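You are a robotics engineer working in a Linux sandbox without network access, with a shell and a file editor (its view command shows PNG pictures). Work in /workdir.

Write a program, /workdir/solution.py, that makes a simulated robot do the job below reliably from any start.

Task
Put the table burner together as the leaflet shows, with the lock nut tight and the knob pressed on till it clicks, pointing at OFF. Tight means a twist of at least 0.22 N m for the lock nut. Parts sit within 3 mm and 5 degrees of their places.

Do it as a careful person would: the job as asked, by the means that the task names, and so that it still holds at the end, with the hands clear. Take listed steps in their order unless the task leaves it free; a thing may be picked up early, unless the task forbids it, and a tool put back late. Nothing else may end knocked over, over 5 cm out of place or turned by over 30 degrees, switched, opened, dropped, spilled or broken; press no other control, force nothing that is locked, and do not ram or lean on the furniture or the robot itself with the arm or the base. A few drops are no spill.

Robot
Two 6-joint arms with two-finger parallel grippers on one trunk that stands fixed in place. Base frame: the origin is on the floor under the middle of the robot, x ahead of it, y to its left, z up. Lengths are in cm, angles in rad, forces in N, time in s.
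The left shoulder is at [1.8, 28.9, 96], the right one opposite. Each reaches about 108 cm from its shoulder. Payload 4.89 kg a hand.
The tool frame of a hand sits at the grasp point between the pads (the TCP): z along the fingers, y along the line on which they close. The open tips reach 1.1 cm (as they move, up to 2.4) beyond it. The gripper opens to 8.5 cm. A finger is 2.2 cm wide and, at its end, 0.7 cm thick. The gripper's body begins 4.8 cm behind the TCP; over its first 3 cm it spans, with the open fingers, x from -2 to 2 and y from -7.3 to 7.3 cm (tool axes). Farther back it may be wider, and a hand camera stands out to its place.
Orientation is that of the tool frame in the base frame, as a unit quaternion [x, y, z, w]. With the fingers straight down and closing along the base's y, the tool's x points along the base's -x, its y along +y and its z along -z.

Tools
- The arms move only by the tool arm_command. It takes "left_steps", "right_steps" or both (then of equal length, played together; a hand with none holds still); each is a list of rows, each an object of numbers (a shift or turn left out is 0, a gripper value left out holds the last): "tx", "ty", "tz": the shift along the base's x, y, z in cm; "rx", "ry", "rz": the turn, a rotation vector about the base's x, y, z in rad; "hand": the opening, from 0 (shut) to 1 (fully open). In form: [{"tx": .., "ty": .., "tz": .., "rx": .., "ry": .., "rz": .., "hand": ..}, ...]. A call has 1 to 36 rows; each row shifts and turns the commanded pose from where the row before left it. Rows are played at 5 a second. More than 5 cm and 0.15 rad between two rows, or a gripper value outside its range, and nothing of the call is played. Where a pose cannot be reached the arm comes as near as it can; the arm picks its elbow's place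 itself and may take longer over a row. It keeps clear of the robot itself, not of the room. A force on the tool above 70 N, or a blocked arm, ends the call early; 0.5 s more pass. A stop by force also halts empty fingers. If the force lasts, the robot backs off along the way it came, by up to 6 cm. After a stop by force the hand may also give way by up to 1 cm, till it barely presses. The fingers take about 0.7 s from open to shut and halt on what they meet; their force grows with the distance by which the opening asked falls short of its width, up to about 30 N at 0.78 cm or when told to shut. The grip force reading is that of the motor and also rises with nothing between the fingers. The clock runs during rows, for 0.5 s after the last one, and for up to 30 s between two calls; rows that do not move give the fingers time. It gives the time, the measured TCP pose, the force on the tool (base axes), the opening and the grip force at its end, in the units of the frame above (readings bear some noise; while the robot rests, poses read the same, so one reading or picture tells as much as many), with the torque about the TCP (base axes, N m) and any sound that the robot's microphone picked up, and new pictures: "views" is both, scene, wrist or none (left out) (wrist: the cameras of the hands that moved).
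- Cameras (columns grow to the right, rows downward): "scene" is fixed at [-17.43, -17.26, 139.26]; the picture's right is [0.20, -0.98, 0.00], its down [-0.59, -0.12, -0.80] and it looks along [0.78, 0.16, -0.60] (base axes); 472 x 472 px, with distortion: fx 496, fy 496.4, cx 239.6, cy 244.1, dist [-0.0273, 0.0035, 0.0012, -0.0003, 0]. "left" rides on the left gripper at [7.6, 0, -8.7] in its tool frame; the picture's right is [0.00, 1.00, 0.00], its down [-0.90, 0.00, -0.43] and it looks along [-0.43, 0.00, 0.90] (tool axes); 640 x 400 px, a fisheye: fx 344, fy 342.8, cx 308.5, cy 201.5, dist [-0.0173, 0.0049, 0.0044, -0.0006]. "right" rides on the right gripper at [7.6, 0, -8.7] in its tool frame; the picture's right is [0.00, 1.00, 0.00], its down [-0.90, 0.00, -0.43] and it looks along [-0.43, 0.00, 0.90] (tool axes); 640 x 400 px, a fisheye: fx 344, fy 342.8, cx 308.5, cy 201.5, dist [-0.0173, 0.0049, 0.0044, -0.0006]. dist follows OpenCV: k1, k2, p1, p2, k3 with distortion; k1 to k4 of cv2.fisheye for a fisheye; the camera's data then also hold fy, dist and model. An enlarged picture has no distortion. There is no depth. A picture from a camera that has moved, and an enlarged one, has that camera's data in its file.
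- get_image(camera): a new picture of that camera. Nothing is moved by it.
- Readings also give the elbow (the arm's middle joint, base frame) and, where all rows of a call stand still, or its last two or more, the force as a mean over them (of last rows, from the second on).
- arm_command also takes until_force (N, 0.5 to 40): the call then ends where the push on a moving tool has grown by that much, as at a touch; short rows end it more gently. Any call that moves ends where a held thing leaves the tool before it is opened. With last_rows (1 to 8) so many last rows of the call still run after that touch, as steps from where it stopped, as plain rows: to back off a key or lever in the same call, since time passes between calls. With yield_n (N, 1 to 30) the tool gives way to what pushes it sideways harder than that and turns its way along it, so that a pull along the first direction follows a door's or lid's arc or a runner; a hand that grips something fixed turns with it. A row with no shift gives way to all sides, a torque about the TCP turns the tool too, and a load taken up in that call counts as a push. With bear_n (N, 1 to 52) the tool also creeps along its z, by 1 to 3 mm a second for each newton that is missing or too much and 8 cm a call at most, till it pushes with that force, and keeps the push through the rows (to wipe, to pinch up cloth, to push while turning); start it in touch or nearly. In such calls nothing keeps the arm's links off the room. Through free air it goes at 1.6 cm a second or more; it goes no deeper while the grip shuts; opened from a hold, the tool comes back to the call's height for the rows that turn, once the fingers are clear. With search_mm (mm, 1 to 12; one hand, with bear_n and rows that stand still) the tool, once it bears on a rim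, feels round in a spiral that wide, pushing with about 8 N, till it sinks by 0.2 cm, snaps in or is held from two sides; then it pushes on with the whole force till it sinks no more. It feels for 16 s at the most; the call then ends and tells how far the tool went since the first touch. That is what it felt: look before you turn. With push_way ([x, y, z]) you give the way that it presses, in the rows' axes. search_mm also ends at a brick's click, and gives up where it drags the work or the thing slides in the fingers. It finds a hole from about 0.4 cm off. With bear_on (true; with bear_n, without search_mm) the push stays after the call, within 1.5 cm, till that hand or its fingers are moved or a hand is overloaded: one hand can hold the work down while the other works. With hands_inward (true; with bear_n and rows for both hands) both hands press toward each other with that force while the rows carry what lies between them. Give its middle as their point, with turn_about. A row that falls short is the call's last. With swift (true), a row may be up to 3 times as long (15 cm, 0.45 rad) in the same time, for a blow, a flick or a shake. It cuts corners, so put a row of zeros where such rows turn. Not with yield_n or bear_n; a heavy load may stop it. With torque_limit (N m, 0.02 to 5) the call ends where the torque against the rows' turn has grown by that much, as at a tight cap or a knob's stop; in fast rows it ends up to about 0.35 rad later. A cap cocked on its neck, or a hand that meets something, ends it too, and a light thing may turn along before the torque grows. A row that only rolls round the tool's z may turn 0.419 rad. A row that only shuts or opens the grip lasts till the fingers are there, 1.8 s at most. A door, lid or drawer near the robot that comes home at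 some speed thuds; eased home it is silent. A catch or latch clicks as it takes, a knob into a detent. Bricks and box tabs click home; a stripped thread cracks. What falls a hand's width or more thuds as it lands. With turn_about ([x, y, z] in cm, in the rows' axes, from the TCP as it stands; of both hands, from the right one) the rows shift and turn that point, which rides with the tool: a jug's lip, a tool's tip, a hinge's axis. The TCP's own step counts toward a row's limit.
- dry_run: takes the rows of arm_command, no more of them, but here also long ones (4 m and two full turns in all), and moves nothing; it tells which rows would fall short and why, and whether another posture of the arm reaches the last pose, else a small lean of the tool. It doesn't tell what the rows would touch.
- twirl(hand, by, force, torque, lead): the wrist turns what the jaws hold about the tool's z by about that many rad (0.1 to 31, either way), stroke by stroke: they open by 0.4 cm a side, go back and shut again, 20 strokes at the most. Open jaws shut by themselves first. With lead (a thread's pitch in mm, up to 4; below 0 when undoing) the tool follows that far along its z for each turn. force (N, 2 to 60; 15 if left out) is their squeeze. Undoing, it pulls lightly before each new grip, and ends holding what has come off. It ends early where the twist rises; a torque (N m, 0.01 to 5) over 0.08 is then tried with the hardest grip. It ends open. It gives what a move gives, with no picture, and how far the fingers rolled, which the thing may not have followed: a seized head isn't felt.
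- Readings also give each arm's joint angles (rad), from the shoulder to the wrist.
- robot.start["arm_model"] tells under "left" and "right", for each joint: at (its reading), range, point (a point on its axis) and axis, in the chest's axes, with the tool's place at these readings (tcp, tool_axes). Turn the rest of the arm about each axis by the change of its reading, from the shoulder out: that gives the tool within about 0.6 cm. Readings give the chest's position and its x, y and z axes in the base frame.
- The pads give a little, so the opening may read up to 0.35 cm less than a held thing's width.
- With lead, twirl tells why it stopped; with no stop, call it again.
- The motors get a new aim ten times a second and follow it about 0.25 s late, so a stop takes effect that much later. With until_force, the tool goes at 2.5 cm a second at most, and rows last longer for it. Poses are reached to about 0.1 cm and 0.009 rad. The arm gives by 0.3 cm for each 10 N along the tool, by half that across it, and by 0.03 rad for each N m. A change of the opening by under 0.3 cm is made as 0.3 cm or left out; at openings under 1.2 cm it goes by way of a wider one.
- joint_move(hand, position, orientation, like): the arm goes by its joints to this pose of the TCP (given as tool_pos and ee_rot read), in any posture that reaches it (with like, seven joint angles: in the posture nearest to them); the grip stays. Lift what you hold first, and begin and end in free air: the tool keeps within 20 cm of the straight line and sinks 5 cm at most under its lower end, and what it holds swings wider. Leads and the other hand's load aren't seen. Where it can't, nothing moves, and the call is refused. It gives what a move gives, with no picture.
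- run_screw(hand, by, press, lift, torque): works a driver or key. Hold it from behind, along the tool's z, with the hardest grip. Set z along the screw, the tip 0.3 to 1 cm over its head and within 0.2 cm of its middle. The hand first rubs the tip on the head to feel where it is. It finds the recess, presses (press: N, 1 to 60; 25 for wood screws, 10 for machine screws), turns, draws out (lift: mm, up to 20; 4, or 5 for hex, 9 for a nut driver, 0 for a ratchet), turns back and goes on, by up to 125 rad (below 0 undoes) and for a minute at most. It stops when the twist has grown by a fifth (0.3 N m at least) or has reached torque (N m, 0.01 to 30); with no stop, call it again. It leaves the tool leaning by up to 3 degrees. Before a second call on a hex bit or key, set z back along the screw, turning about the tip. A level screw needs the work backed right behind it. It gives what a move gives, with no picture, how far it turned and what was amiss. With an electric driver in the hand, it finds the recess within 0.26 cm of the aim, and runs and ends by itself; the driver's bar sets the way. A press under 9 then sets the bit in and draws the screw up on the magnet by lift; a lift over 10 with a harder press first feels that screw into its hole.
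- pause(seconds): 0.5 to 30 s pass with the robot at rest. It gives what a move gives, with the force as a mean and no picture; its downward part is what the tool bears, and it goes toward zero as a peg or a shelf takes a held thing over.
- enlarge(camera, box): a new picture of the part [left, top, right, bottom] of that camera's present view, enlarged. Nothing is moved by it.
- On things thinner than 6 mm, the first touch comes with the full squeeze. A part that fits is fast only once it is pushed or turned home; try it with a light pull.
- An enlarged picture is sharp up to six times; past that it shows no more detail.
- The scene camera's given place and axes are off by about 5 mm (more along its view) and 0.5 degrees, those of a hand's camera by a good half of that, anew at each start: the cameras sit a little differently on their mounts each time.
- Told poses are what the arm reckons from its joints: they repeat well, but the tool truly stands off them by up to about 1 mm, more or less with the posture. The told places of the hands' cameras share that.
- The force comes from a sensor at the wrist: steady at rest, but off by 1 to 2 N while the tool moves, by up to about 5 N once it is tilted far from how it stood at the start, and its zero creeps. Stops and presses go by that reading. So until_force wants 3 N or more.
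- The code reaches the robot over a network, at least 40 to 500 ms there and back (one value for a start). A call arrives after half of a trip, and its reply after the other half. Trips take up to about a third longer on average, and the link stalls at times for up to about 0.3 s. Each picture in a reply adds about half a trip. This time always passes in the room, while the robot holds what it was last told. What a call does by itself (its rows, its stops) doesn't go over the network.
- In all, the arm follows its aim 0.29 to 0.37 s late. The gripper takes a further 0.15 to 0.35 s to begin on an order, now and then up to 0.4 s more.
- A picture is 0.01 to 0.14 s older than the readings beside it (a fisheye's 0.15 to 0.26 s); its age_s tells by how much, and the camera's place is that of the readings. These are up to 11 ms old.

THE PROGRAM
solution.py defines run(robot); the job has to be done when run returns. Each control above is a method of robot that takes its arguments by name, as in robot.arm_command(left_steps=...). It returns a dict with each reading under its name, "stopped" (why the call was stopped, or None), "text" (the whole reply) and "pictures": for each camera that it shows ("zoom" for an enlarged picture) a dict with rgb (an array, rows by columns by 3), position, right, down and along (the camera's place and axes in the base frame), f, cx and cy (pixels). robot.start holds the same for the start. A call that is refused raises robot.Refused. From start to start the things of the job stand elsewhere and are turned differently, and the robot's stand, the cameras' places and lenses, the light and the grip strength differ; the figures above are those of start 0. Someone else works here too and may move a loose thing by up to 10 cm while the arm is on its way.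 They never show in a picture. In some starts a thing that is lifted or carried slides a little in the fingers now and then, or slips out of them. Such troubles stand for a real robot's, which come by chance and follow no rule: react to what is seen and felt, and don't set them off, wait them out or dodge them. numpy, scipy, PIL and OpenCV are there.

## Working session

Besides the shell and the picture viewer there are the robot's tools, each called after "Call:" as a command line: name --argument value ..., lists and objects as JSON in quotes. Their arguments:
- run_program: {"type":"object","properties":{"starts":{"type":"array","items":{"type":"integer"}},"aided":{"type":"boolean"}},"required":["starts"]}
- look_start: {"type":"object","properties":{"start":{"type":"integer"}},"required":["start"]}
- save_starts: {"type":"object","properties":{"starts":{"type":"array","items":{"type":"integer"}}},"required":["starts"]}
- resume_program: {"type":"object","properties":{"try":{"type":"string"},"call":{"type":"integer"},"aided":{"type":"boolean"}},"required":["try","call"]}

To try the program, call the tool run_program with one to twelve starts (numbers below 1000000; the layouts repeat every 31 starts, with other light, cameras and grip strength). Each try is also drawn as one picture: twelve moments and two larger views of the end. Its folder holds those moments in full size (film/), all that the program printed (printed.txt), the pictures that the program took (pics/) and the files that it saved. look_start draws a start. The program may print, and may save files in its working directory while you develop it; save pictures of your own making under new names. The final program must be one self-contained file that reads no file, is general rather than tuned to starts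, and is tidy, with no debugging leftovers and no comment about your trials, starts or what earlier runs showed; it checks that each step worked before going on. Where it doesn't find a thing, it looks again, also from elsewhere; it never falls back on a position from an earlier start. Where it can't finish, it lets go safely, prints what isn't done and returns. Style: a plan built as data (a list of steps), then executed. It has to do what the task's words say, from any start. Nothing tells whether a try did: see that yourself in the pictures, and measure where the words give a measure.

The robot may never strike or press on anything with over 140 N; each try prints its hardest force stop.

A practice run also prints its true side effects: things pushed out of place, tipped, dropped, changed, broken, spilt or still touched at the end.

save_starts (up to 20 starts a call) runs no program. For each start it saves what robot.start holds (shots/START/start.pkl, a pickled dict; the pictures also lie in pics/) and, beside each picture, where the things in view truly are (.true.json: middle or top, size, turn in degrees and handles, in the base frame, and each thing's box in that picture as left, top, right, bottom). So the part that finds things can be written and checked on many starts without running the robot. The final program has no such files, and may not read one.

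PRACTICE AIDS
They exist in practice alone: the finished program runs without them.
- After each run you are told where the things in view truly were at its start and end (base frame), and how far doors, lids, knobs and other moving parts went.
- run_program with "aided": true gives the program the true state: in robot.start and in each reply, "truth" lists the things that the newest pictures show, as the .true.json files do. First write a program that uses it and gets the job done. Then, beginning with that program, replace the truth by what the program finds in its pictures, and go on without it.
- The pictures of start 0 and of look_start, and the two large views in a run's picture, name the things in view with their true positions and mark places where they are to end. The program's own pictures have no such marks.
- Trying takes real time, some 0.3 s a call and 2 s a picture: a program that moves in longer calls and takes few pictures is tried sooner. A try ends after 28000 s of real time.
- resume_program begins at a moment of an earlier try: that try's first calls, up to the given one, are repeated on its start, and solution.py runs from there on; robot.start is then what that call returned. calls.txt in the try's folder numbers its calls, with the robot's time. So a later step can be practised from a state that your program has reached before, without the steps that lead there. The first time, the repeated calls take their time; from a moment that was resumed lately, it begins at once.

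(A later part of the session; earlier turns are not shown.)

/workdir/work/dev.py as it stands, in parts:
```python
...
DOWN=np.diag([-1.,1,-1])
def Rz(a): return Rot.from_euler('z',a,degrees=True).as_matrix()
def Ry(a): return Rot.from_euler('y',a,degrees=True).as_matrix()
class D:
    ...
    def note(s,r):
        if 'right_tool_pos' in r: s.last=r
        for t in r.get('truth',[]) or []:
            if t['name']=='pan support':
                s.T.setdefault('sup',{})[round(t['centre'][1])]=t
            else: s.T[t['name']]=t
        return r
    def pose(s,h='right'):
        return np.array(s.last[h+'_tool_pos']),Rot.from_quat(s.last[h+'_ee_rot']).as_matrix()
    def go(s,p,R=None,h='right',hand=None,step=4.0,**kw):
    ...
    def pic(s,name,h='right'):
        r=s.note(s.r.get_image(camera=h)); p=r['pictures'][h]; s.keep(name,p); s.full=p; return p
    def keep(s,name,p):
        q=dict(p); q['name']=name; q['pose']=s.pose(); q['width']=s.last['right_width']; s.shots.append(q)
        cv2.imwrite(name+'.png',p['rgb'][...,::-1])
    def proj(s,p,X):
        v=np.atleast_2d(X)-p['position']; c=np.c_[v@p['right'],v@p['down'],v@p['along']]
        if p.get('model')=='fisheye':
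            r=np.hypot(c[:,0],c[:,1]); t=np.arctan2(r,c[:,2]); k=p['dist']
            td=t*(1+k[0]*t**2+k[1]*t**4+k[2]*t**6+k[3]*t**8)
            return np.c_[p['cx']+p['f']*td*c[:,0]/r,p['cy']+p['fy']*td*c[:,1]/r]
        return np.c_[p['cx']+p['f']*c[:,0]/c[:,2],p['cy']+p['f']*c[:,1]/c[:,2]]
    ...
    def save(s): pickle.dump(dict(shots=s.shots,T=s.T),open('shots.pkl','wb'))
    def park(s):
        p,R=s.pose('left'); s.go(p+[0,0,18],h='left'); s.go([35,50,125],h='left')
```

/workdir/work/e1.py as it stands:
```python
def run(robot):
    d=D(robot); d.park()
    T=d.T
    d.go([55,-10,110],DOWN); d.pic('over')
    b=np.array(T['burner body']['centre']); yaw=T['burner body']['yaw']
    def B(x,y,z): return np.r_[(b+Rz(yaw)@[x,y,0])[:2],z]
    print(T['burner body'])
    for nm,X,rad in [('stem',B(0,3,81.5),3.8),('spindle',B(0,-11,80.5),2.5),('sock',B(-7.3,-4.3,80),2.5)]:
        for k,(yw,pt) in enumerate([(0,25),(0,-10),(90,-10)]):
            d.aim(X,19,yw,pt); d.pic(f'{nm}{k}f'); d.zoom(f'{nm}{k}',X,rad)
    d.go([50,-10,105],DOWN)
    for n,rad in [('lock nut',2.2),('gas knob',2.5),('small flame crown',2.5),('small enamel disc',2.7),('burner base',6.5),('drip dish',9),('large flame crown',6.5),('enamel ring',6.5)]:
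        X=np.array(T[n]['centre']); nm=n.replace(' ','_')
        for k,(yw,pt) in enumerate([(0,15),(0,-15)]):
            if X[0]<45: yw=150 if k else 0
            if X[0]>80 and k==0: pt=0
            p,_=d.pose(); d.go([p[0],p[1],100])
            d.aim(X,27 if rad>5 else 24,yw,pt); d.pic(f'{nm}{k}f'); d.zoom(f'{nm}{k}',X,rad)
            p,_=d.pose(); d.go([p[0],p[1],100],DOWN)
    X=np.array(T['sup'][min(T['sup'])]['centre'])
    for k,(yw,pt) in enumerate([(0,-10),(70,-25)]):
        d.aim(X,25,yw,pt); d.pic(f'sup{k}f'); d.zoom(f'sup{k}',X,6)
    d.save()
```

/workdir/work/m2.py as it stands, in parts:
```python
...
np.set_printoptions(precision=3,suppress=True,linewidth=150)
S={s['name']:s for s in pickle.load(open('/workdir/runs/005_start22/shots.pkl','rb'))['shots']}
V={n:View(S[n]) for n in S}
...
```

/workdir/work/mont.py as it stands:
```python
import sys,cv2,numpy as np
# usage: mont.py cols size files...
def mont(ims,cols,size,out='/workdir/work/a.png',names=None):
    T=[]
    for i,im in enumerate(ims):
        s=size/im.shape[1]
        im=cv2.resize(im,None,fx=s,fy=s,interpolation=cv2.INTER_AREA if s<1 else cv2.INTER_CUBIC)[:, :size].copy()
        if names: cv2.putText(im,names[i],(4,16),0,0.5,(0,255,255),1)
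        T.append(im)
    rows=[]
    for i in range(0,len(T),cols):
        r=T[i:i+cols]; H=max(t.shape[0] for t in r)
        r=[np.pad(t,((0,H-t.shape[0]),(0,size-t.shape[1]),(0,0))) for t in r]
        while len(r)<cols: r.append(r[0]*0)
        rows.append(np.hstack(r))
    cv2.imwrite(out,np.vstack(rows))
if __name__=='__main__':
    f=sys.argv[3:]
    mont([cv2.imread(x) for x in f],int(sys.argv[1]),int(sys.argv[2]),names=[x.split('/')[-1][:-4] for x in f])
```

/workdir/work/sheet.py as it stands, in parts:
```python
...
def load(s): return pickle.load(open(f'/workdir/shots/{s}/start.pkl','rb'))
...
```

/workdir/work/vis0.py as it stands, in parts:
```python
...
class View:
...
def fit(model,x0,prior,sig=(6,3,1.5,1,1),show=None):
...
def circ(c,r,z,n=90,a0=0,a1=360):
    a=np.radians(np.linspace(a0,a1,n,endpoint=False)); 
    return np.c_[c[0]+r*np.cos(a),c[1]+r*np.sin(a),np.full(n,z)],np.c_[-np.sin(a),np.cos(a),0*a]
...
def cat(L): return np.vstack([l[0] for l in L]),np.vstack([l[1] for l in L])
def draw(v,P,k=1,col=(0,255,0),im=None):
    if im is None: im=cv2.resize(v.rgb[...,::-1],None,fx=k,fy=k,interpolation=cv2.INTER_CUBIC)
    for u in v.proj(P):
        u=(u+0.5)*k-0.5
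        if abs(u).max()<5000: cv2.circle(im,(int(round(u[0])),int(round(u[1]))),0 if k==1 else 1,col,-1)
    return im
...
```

```bash
cd /workdir/work; cat > m4.py <<'E'
from vis0 import *
from mont import mont
np.set_printoptions(precision=3,suppress=True,linewidth=170)
D=pickle.load(open('/workdir/runs/005_start22/shots.pkl','rb'))
cal=np.array([-0.134,0.205,-0.306,0.005,0.006,0.])
V={s['name']:View(s,cal) for s in D['shots']}
T=D['T']
P={'lock nut':[(1.5,1.2),(.9,1.2),(.9,0)],
'gas knob':[(1.2,2.3),(1.4,2.1),(1.6,0.4)],
'small flame crown':[(1.9,2),(1.35,2),(1.22,1.87),(.72,1.0)],
'small enamel disc':[(2.1,1.3),(1.9,1.5)],
'burner base':[(5.4,2),(4.95,2),(4.85,.4),(.9,.4)],
'drip dish':[(8.3,1.4),(8.0,1.4),(3.05,.2)],
'large flame crown':[(5.6,2.1),(3.6,2.1)],
'enamel ring':[(5.7,1.3),(5.5,1.5),(3.2,1.5),(3.0,1.3)]}
ims=[]
for n,pr in P.items():
    nm=n.replace(' ','_'); vs=[V[nm+'0'],V[nm+'1']]
    def model(x,_):
        C=cat([circ(x[:2],r,74+z,100) for r,z in x[2:].reshape(-1,2)]); return [(v,*C) for v in vs]
    x0=np.r_[T[n]['centre'][:2],np.ravel(pr)]
    x,e,w=fit(model,x0,np.r_[1,1,[.003]*(len(x0)-2)],sig=(5,3,2))
    x,e,w=fit(model,x,np.r_[1,1,[.1]*(len(x0)-2)],sig=(3,2,1.5,1,1))
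    print(n,x[:2],x[2:].reshape(-1,2).round(2).tolist(),round(e,2),round(w,2))
    for v,Q,_ in model(x,0): ims.append(draw(v,Q)[130:510,130:510])
mont(ims,4,420)
E
python3 m4.py
```

```text
lock nut [ 40.913 -14.56 ] [[1.53, 1.32], [0.95, 1.32], [0.95, 0.19]] 0.45 0.69
gas knob [ 39.21  -21.125] [[1.31, 2.42], [1.5, 2.21], [1.59, 0.45]] 0.7 0.67
small flame crown [ 74.55  -22.346] [[1.91, 2.03], [1.3, 1.94], [1.3, 1.94], [0.75, 1.24]] 0.58 0.78
small enamel disc [ 80.316 -20.491] [[2.11, 1.33], [1.91, 1.49]] 0.38 0.79
burner base [ 29.452 -17.27 ] [[5.42, 2.0], [5.0, 2.02], [4.92, 0.5], [0.94, 0.49]] 0.6 0.74
drip dish [32.25  2.53] [[8.33, 1.39], [8.01, 1.39], [3.08, 0.25]] 0.25 0.83
large flame crown [78.386  6.441] [[5.62, 2.06], [3.71, 2.1]] 0.31 0.81
enamel ring [77.513 -9.344] [[5.7, 1.38], [5.52, 1.56], [3.19, 1.6], [3.02, 1.39]] 0.34 0.81
```

View /workdir/work/a.png

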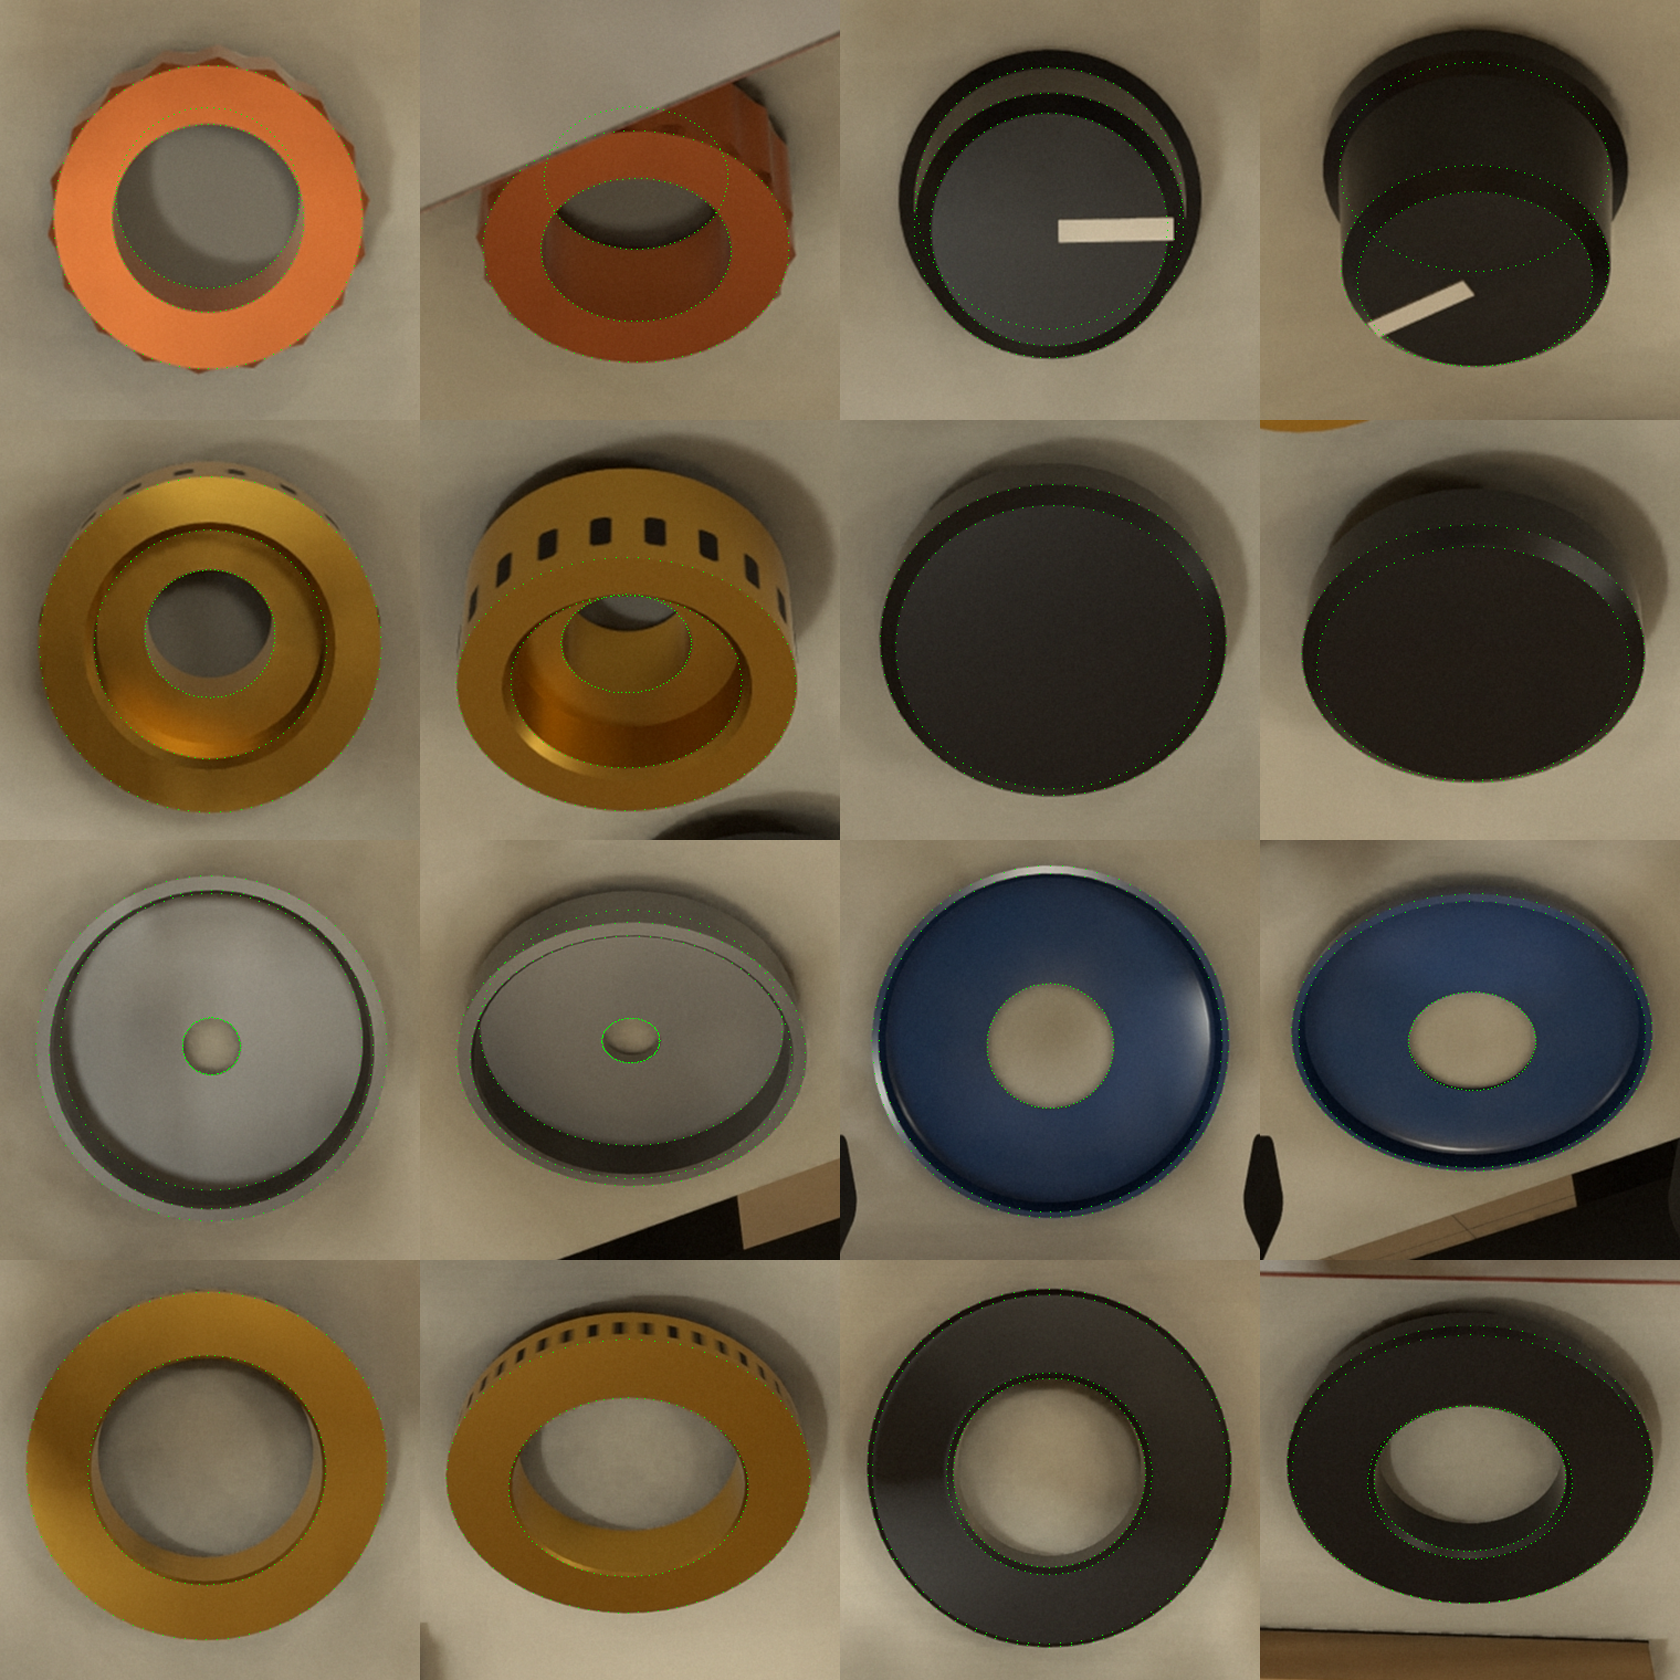

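```bash
cd /workdir; cat >> work/dev.py <<'E'
LOG=open('log.txt','a')
def print(*a):
    LOG.write(' '.join(str(x) for x in a)+'\n'); LOG.flush()
def tip(w): return 2.42-5.715*(1-np.sqrt(1-((w/2-.62)/5.715)**2))
def still(d,n=2,**k): return d.note(d.r.arm_command(right_steps=[dict(tz=0,**k)]*n))
def st(d):
    r=d.last; return (r['right_tool_pos'],r['right_ft_force'],r['right_wrist_torque'],r['right_width'],r['right_gripper_force'])
def zoomat(d,name,X,rad,h='right'):
    p,R=d.pose(h); full=dict(d.r.start['pictures'][h])
    full['position']=p+R@[7.6,0,-8.7]; full['right']=R@[0,1,0]; full['down']=R@[-.903,0,-.43]; full['along']=R@[-.43,0,.903]
    u=d.proj(full,X)[0]; e=344*rad/np.linalg.norm(np.array(X)-full['position'])
    box=[int(max(0,u[0]-e)),int(max(0,u[1]-e)),int(min(640,u[0]+e)),int(min(400,u[1]+e))]
    r=d.note(d.r.enlarge(camera=h,box=box)); z=r['pictures']['zoom']; d.keep(name,z); print(name,box,z['f'],z['cx'],z['cy'])
E
cat > work/e3.py <<'E'
def run(robot):
    d=D(robot); d.park(); T=d.T
    d.go([55,-10,110],DOWN); d.pic('over')
    d.go([40,10,118],Rz(-90)@Ry(-64.5)@DOWN,h='left')
    G={'lock nut':(0,3.1,.25),'gas knob':(0,3.0,.7),'small flame crown':(0,3.8,.8),'small enamel disc':(0,4.2,.6),
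       'burner base':(5.15,.5,.9),'drip dish':(8.15,.35,.7),'large flame crown':(4.5,2.2,1.0),'enamel ring':(4.25,2.9,.9),'sup':(0,1.2,5.2)}
    for n,(off,w,zt) in G.items():
        nm=n.replace(' ','_'); R=DOWN
        if n=='sup':
            t=T['sup'][min(T['sup'])]; c=np.array(t['centre']); R0=Rz(t['yaw']-180); R=R0@Ry(-30)@DOWN
            g=c+R0@[-2.0,0,2.6]-R@[0,0,1.2]
        else:
            c=np.array(T[n]['centre']); g=np.array([c[0],c[1]-off,74+zt+tip(w)])
        p,_=d.pose(); d.go([p[0],p[1],98]); d.go([g[0],g[1],98],R,hand=(w+1.4)/8.53); d.go(g+[0,0,4]); still(d); zoomat(d,nm+'_pre',c,8)
        d.go(g,step=1); print(n,'down',st(d))
        still(d,1,hand=0); still(d); print(n,'shut',st(d))
        d.go(g+[0,0,3],step=1); d.go([g[0],g[1],98]); still(d); print(n,'up',st(d))
        p,_=d.pose(); cc=c-g+p; d.pic(nm+'_hf'); zoomat(d,nm+'_h',cc,max(off*1.5,3.5))
        Rs=Rz(90) if off or n=='sup' else np.eye(3)
        for k,z in enumerate([114.9,124]):
            X=np.array([40,-6,z]); d.go(X-Rs@(c-g),Rs@R); still(d); zoomat(d,f'{nm}_s{k}',X,max(off*1.45,3) if n!='sup' else 6,'left')
        print(n,st(d))
        if n in('enamel ring','sup'):
            p,_=d.pose(); X=np.array([40,-6,112]);d.go(X,Rz(90)@DOWN);  still(d); zoomat(d,f'{nm}_f',X+[0,0,3],8,'left')
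        d.go([g[0],g[1],100],R); d.go(g+[0,0,3]); r=d.go(g+[0,0,.05],step=.5,until_force=6); print(n,'back',st(d)); still(d,1,hand=(w+1.4)/8.53); d.go(g+[0,0,6])
    d.save()
E
cat work/dev.py work/e3.py > solution.py
```

```text
(no output)
```

Call:
run_program --starts '[22]' --aided true

```text
start 22: the program ran to its end; ended at 330 s after 227 calls; force stops 0; side effects: none; picture: runs/007_start22/film.png
truly, at the start (base frame, cm): burner body middle [57.0, -5.0, 78.8], turned -1.0 degrees; pan support middle [90.5, -17.9, 78.1], turned 177.0 degrees; pan support middle [90.7, -13.5, 78.1], turned 177.0 degrees; pan support middle [91.0, -9.1, 78.1], turned 177.0 degrees; pan support middle [91.2, -4.7, 78.1], turned 177.0 degrees; drip dish middle [32.3, 2.5, 74.7], turned 10.0 degrees; burner base middle [29.5, -17.3, 75.0], turned 13.0 degrees; small flame crown middle [74.5, -22.3, 75.0], turned 0.0 degrees; small enamel disc middle [80.3, -20.5, 74.7], turned -4.0 degrees; large flame crown middle [78.3, 6.5, 75.0], turned -1.0 degrees; enamel ring middle [77.5, -9.3, 74.7], turned -2.0 degrees; lock nut middle [40.9, -14.5, 74.6], turned -4.0 degrees; gas knob middle [39.2, -21.1, 75.1], turned 1.0 degrees; leaflet middle [64.7, 25.8, 87.3], turned 5.0 degrees
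truly, at the end (base frame, cm): burner body middle [57.0, -5.0, 78.8], turned -1.0 degrees; pan support middle [90.5, -17.8, 78.1], turned 177.0 degrees; pan support middle [90.8, -13.5, 78.1], turned 177.0 degrees; pan support middle [91.0, -9.1, 78.1], turned 177.0 degrees; pan support middle [91.2, -4.7, 78.1], turned 177.0 degrees; drip dish middle [32.4, 2.4, 74.7], turned 9.0 degrees; burner base middle [29.5, -17.3, 75.0], turned 10.0 degrees; small flame crown middle [74.6, -22.2, 75.0], turned 0.0 degrees; small enamel disc middle [80.2, -20.5, 74.7], turned -5.0 degrees; large flame crown middle [78.3, 6.5, 75.0], turned -1.0 degrees; enamel ring middle [77.5, -9.2, 74.7], turned -2.0 degrees; lock nut middle [40.9, -14.4, 74.6], turned -9.0 degrees; gas knob middle [39.2, -21.1, 75.1], turned 0.0 degrees; drying block middle [89.5, -11.2, 75.2], turned -3.0 degrees; tomato pizza slice middle [101.0, -17.0, 74.8], turned 3.0 degrees; spinach pizza slice middle [101.0, -3.5, 74.8], turned -3.0 degrees
```

```bash
cd /workdir/runs/007_start22; grep -v '_s[01]\|_pre' log.txt; python3 ../../work/mont.py 5 380 *_s?.png *_f.png
```

```text
lock nut down ([40.94, -14.5, 76.52], [-0.3, 0.4, 0.1], [-0.07, -0.02, 0.0], 4.51, 0.0)
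lock nut shut ([40.93, -14.51, 76.51], [-0.3, 0.3, -0.1], [-0.05, 0.0, 0.0], 3.19, 30.7)
lock nut up ([40.85, -14.48, 97.99], [-0.2, 0.0, -1.4], [-0.02, -0.01, -0.02], 3.17, 30.5)
lock_nut_h [216, 169, 400, 352] 1083.6 321.8 110.0
lock nut ([39.97, -5.99, 125.98], [0.1, 0.3, -1.0], [-0.07, 0.03, -0.01], 3.17, 31.2)
lock nut back ([40.92, -14.45, 76.66], [-0.3, 0.2, -0.5], [-0.04, -0.02, 0.0], 3.17, 30.8)
gas knob down ([39.28, -21.07, 76.99], [0.0, 0.3, 0.1], [-0.05, 0.02, 0.01], 4.49, 0.0)
gas knob shut ([39.27, -21.08, 76.98], [-0.1, 0.3, 0.2], [-0.04, 0.0, 0.01], 3.23, 30.9)
gas knob up ([39.24, -21.05, 98.02], [-0.1, 0.6, -1.1], [-0.09, 0.01, -0.01], 3.23, 30.4)
gas_knob_h [216, 169, 400, 353] 1082.7 321.5 108.2
gas knob ([40.01, -6.01, 125.92], [-0.1, -0.3, -1.0], [0.02, 0.01, -0.02], 3.23, 30.4)
gas knob back ([39.25, -21.09, 77.12], [-0.1, 0.2, 0.1], [-0.03, -0.01, 0.01], 3.23, 30.5)
small flame crown down ([74.46, -22.34, 77.04], [-0.2, 0.1, 0.5], [-0.02, -0.02, 0.0], 5.17, 0.1)
small flame crown shut ([74.46, -22.34, 77.04], [-0.1, -0.2, 0.5], [-0.01, 0.0, 0.01], 3.81, 30.6)
small flame crown up ([74.52, -22.32, 98.0], [0.0, 0.3, -2.2], [-0.05, 0.02, -0.01], 3.81, 31.0)
small_flame_crown_h [217, 168, 399, 351] 1097.7 321.6 111.2
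small flame crown ([39.99, -6.01, 126.02], [-0.6, -0.1, -1.8], [-0.01, -0.05, 0.0], 3.81, 31.0)
small flame crown back ([74.52, -22.23, 77.07], [-0.1, 0.0, -1.5], [-0.01, 0.01, 0.01], 3.81, 30.9)
small enamel disc down ([80.29, -20.48, 76.79], [0.0, 0.3, -0.3], [-0.06, 0.02, 0.0], 5.63, 0.0)
small enamel disc shut ([80.29, -20.49, 76.8], [-0.1, 0.2, -0.2], [-0.04, 0.02, 0.0], 4.2, 30.7)
small enamel disc up ([80.34, -20.53, 97.98], [-0.2, -0.1, -1.8], [0.0, -0.01, -0.01], 4.2, 30.1)
small_enamel_disc_h [217, 167, 399, 349] 1100.2 321.8 116.3
small enamel disc ([39.98, -6.03, 126.14], [-0.5, 0.1, -1.3], [-0.04, -0.05, -0.01], 4.2, 30.9)
small enamel disc back ([80.26, -20.51, 76.95], [-0.6, 0.1, -1.0], [-0.03, -0.07, 0.02], 4.2, 31.0)
burner base down ([29.61, -22.44, 77.3], [-0.2, 0.3, 0.4], [-0.07, -0.02, 0.01], 1.85, 0.1)
burner base shut ([29.59, -22.46, 77.3], [-0.3, 0.1, -0.3], [-0.06, 0.02, -0.01], 0.55, 29.5)
burner base up ([29.56, -22.46, 97.99], [-0.5, 0.0, -3.1], [-0.12, -0.05, -0.01], 0.55, 30.0)
burner_base_h [249, 68, 621, 400] 356.1 70.6 246.9
burner base ([45.16, -6.0, 126.28], [0.0, -0.2, -3.2], [0.01, -0.07, -0.01], 0.55, 29.8)
burner base back ([29.5, -22.43, 77.39], [-0.8, 0.2, -0.2], [-0.09, -0.09, 0.02], 0.55, 29.8)
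drip dish down ([32.28, -5.67, 77.14], [-0.4, 0.2, -0.2], [-0.05, -0.04, 0.02], 1.87, 0.1)
drip dish shut ([32.29, -5.68, 77.14], [0.4, 0.5, -0.3], [-0.05, -0.1, 0.0], 0.29, 26.6)
drip dish up ([32.32, -5.6, 97.99], [-0.4, 0.1, -2.6], [-0.18, -0.04, 0.01], 0.33, 26.5)
drip_dish_h [228, 0, 640, 400] 149.2 319.8 319.8
drip dish ([48.15, -5.97, 126.37], [-0.6, 0.3, -2.6], [-0.07, -0.19, 0.0], 0.33, 26.8)
STOP stopped in row 7 (right hand): the force on the tool changed by as much as was asked; the commanded pose now lies on the row's line, as far along as the tool got
drip dish back ([32.31, -5.61, 77.37], [-0.4, 0.0, -0.2], [0.0, -0.21, -0.01], 0.29, 26.6)
large flame crown down ([78.32, 1.97, 77.33], [-0.8, 0.4, -0.3], [-0.08, -0.08, 0.0], 3.61, 0.2)
large flame crown shut ([78.32, 1.96, 77.33], [-1.4, -0.1, 2.1], [0.09, 0.04, 0.04], 2.11, 30.8)
large flame crown up ([78.28, 2.0, 98.08], [-0.2, 0.3, -4.7], [-0.24, -0.01, -0.01], 2.11, 30.7)
large_flame_crown_h [256, 89, 584, 400] 448.1 78.3 218.2
large flame crown ([44.44, -6.03, 126.37], [-0.4, 0.4, -4.5], [-0.08, -0.2, 0.0], 2.11, 31.0)
large flame crown back ([78.33, 1.99, 77.41], [-0.7, -0.1, -4.3], [-0.18, -0.07, 0.01], 2.11, 30.9)
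enamel ring down ([77.56, -13.56, 77.25], [-0.9, 0.5, -0.4], [-0.1, -0.1, 0.0], 4.29, 0.1)
enamel ring shut ([77.55, -13.56, 77.24], [-1.3, 0.4, -0.3], [-0.11, -0.09, 0.01], 2.88, 30.8)
enamel ring up ([77.5, -13.58, 98.0], [-0.3, 0.1, -2.7], [-0.12, 0.0, -0.01], 2.88, 31.2)
enamel_ring_h [259, 97, 567, 400] 496.5 81.7 204.2
enamel ring ([44.25, -6.03, 126.52], [-0.5, 0.5, -2.9], [-0.09, -0.12, 0.02], 2.88, 30.8)
enamel_ring_f [207, 101, 410, 305] 1008.8 319.8 314.9
enamel ring back ([77.5, -13.54, 77.52], [-0.8, -0.4, 1.9], [0.24, -0.05, 0.04], 2.84, 30.6)
sup down ([87.84, -17.77, 81.68], [-0.1, 0.6, -1.5], [-0.1, -0.11, -0.03], 2.6, 0.0)
sup shut ([87.84, -17.76, 81.68], [-0.1, 0.5, -1.6], [-0.08, -0.1, -0.02], 1.21, 31.1)
sup up ([87.88, -17.77, 97.95], [0.0, 1.0, -4.0], [-0.14, -0.14, -0.07], 1.21, 30.8)
sup_h [230, 158, 386, 314] 1332.5 321.9 174.6
sup ([39.83, -8.64, 127.67], [-0.5, 1.0, -3.3], [-0.02, -0.03, -0.07], 1.21, 31.3)
sup_f [207, 101, 410, 305] 1008.8 319.8 314.9
STOP stopped in row 6 (right hand): the force on the tool changed by as much as was asked; the commanded pose now lies on the row's line, as far along as the tool got
sup back ([87.87, -17.75, 81.95], [-0.5, 0.3, -1.5], [-0.05, -0.11, 0.0], 1.21, 30.7)
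```

View /workdir/work/a.png

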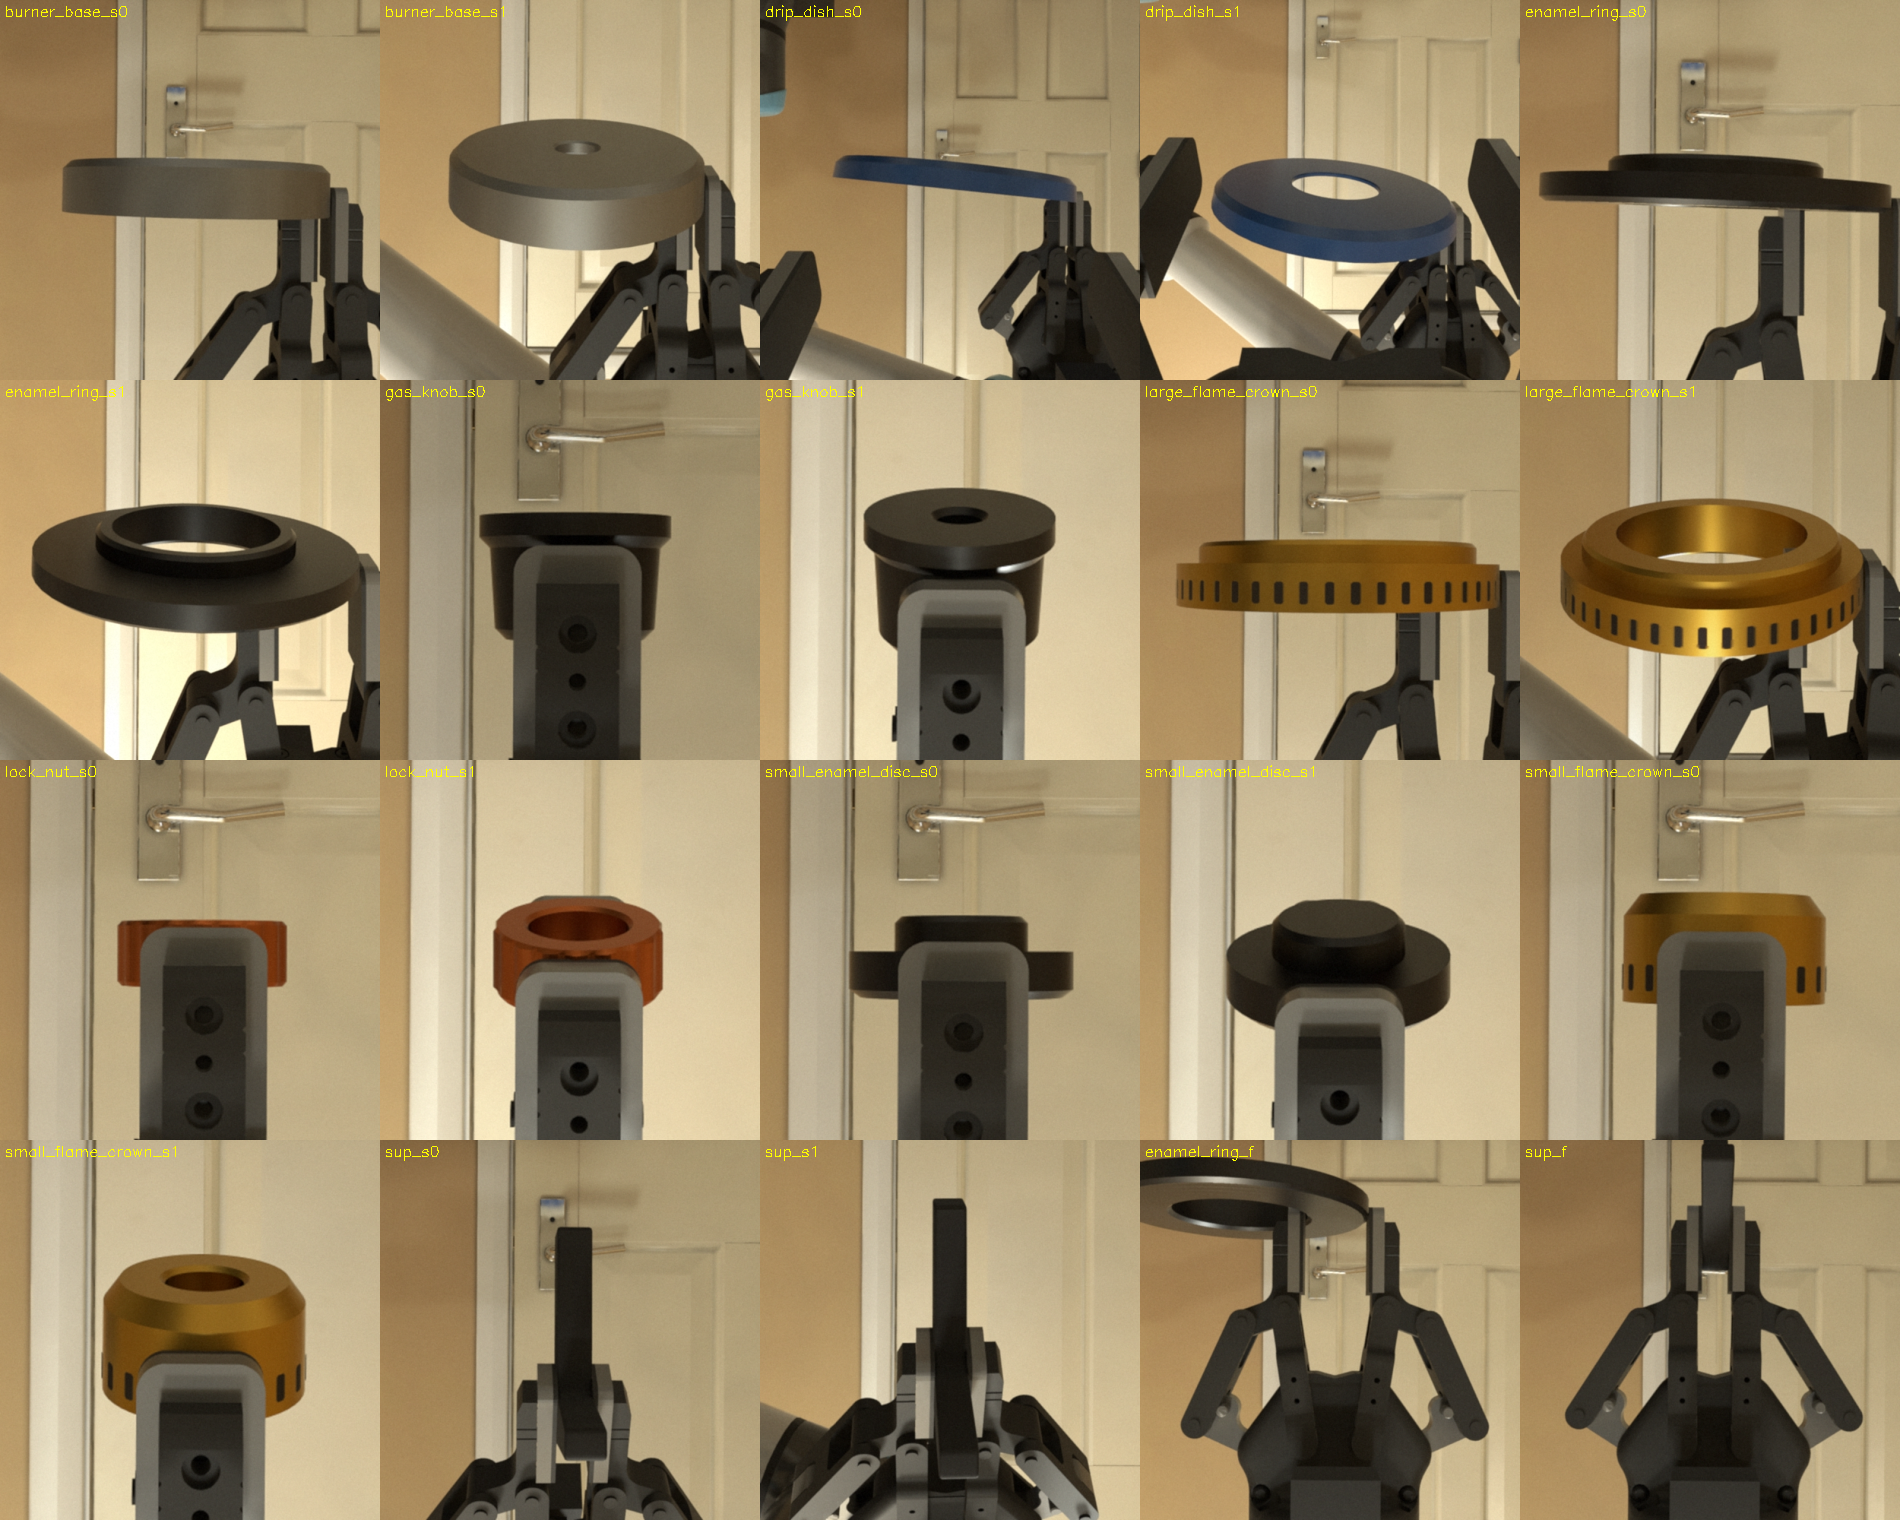

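```bash
cd /workdir/runs/007_start22; python3 ../../work/mont.py 3 500 *_h.png; cp ../../work/a.png ../../work/b.png; cd ../../work; cat > m5.py <<'E'
from vis0 import *
from mont import mont
S={s['name']:s for s in pickle.load(open('/workdir/runs/007_start22/shots.pkl','rb'))['shots']}
# silhouette half-width against height, from the level side views
for n,R in [('burner_base',5.4),('enamel_ring',5.7),('large_flame_crown',5.6),('gas_knob',1.7),('small_enamel_disc',2.1),('small_flame_crown',1.9),('sup',.6)]:
    s=S[n+'_s0']; print(n,s['f'],s['position'],s['cy'],s['along'])
ims=[]
for n in ['burner_base','enamel_ring','large_flame_crown','gas_knob','small_enamel_disc','small_flame_crown']:
    s=S[n+'_s0']; k=s['f']/(s['position'][1]+6); im=s['rgb'][::-1,:,::-1].copy()
    im=cv2.resize(im,None,fx=200/k,fy=200/k,interpolation=cv2.INTER_CUBIC)
    g=cv2.cvtColor(im,cv2.COLOR_BGR2HSV); H,W=im.shape[:2]
    x0={'burner_base':470,'enamel_ring':120,'large_flame_crown':200}.get(n,W//2-480); y0={'burner_base':H//2-330}.get(n,H//2-330)
    im=im[y0:y0+660,x0:x0+660].copy()
    for i in range(0,660,20):
        for j in range(0,660,20): cv2.circle(im,(i,j),2 if i%100==0 and j%100==0 else 0,(0,0,255),-1)
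    ims.append(im)
mont(ims,3,660)
E
python3 m5.py
```

```text
burner_base 1091.9 [ 39.92  21.1  114.92] 317.9 [ 0.0036 -1.     -0.0038]
enamel_ring 1355.3 [ 39.91  21.09 114.92] 317.7 [ 0.0034 -1.     -0.0038]
large_flame_crown 1266.6 [ 39.92  21.09 114.92] 317.8 [ 0.0035 -1.     -0.0038]
gas_knob 2387.5 [ 39.91  21.09 114.92] 316.1 [ 0.0035 -1.     -0.0038]
small_enamel_disc 2387.5 [ 39.91  21.09 114.92] 316.1 [ 0.0035 -1.     -0.0038]
small_flame_crown 2387.5 [ 39.91  21.09 114.92] 316.1 [ 0.0035 -1.     -0.0038]
sup 1392.1 [ 39.91  21.09 114.92] 317.6 [ 0.0035 -1.     -0.0038]
```

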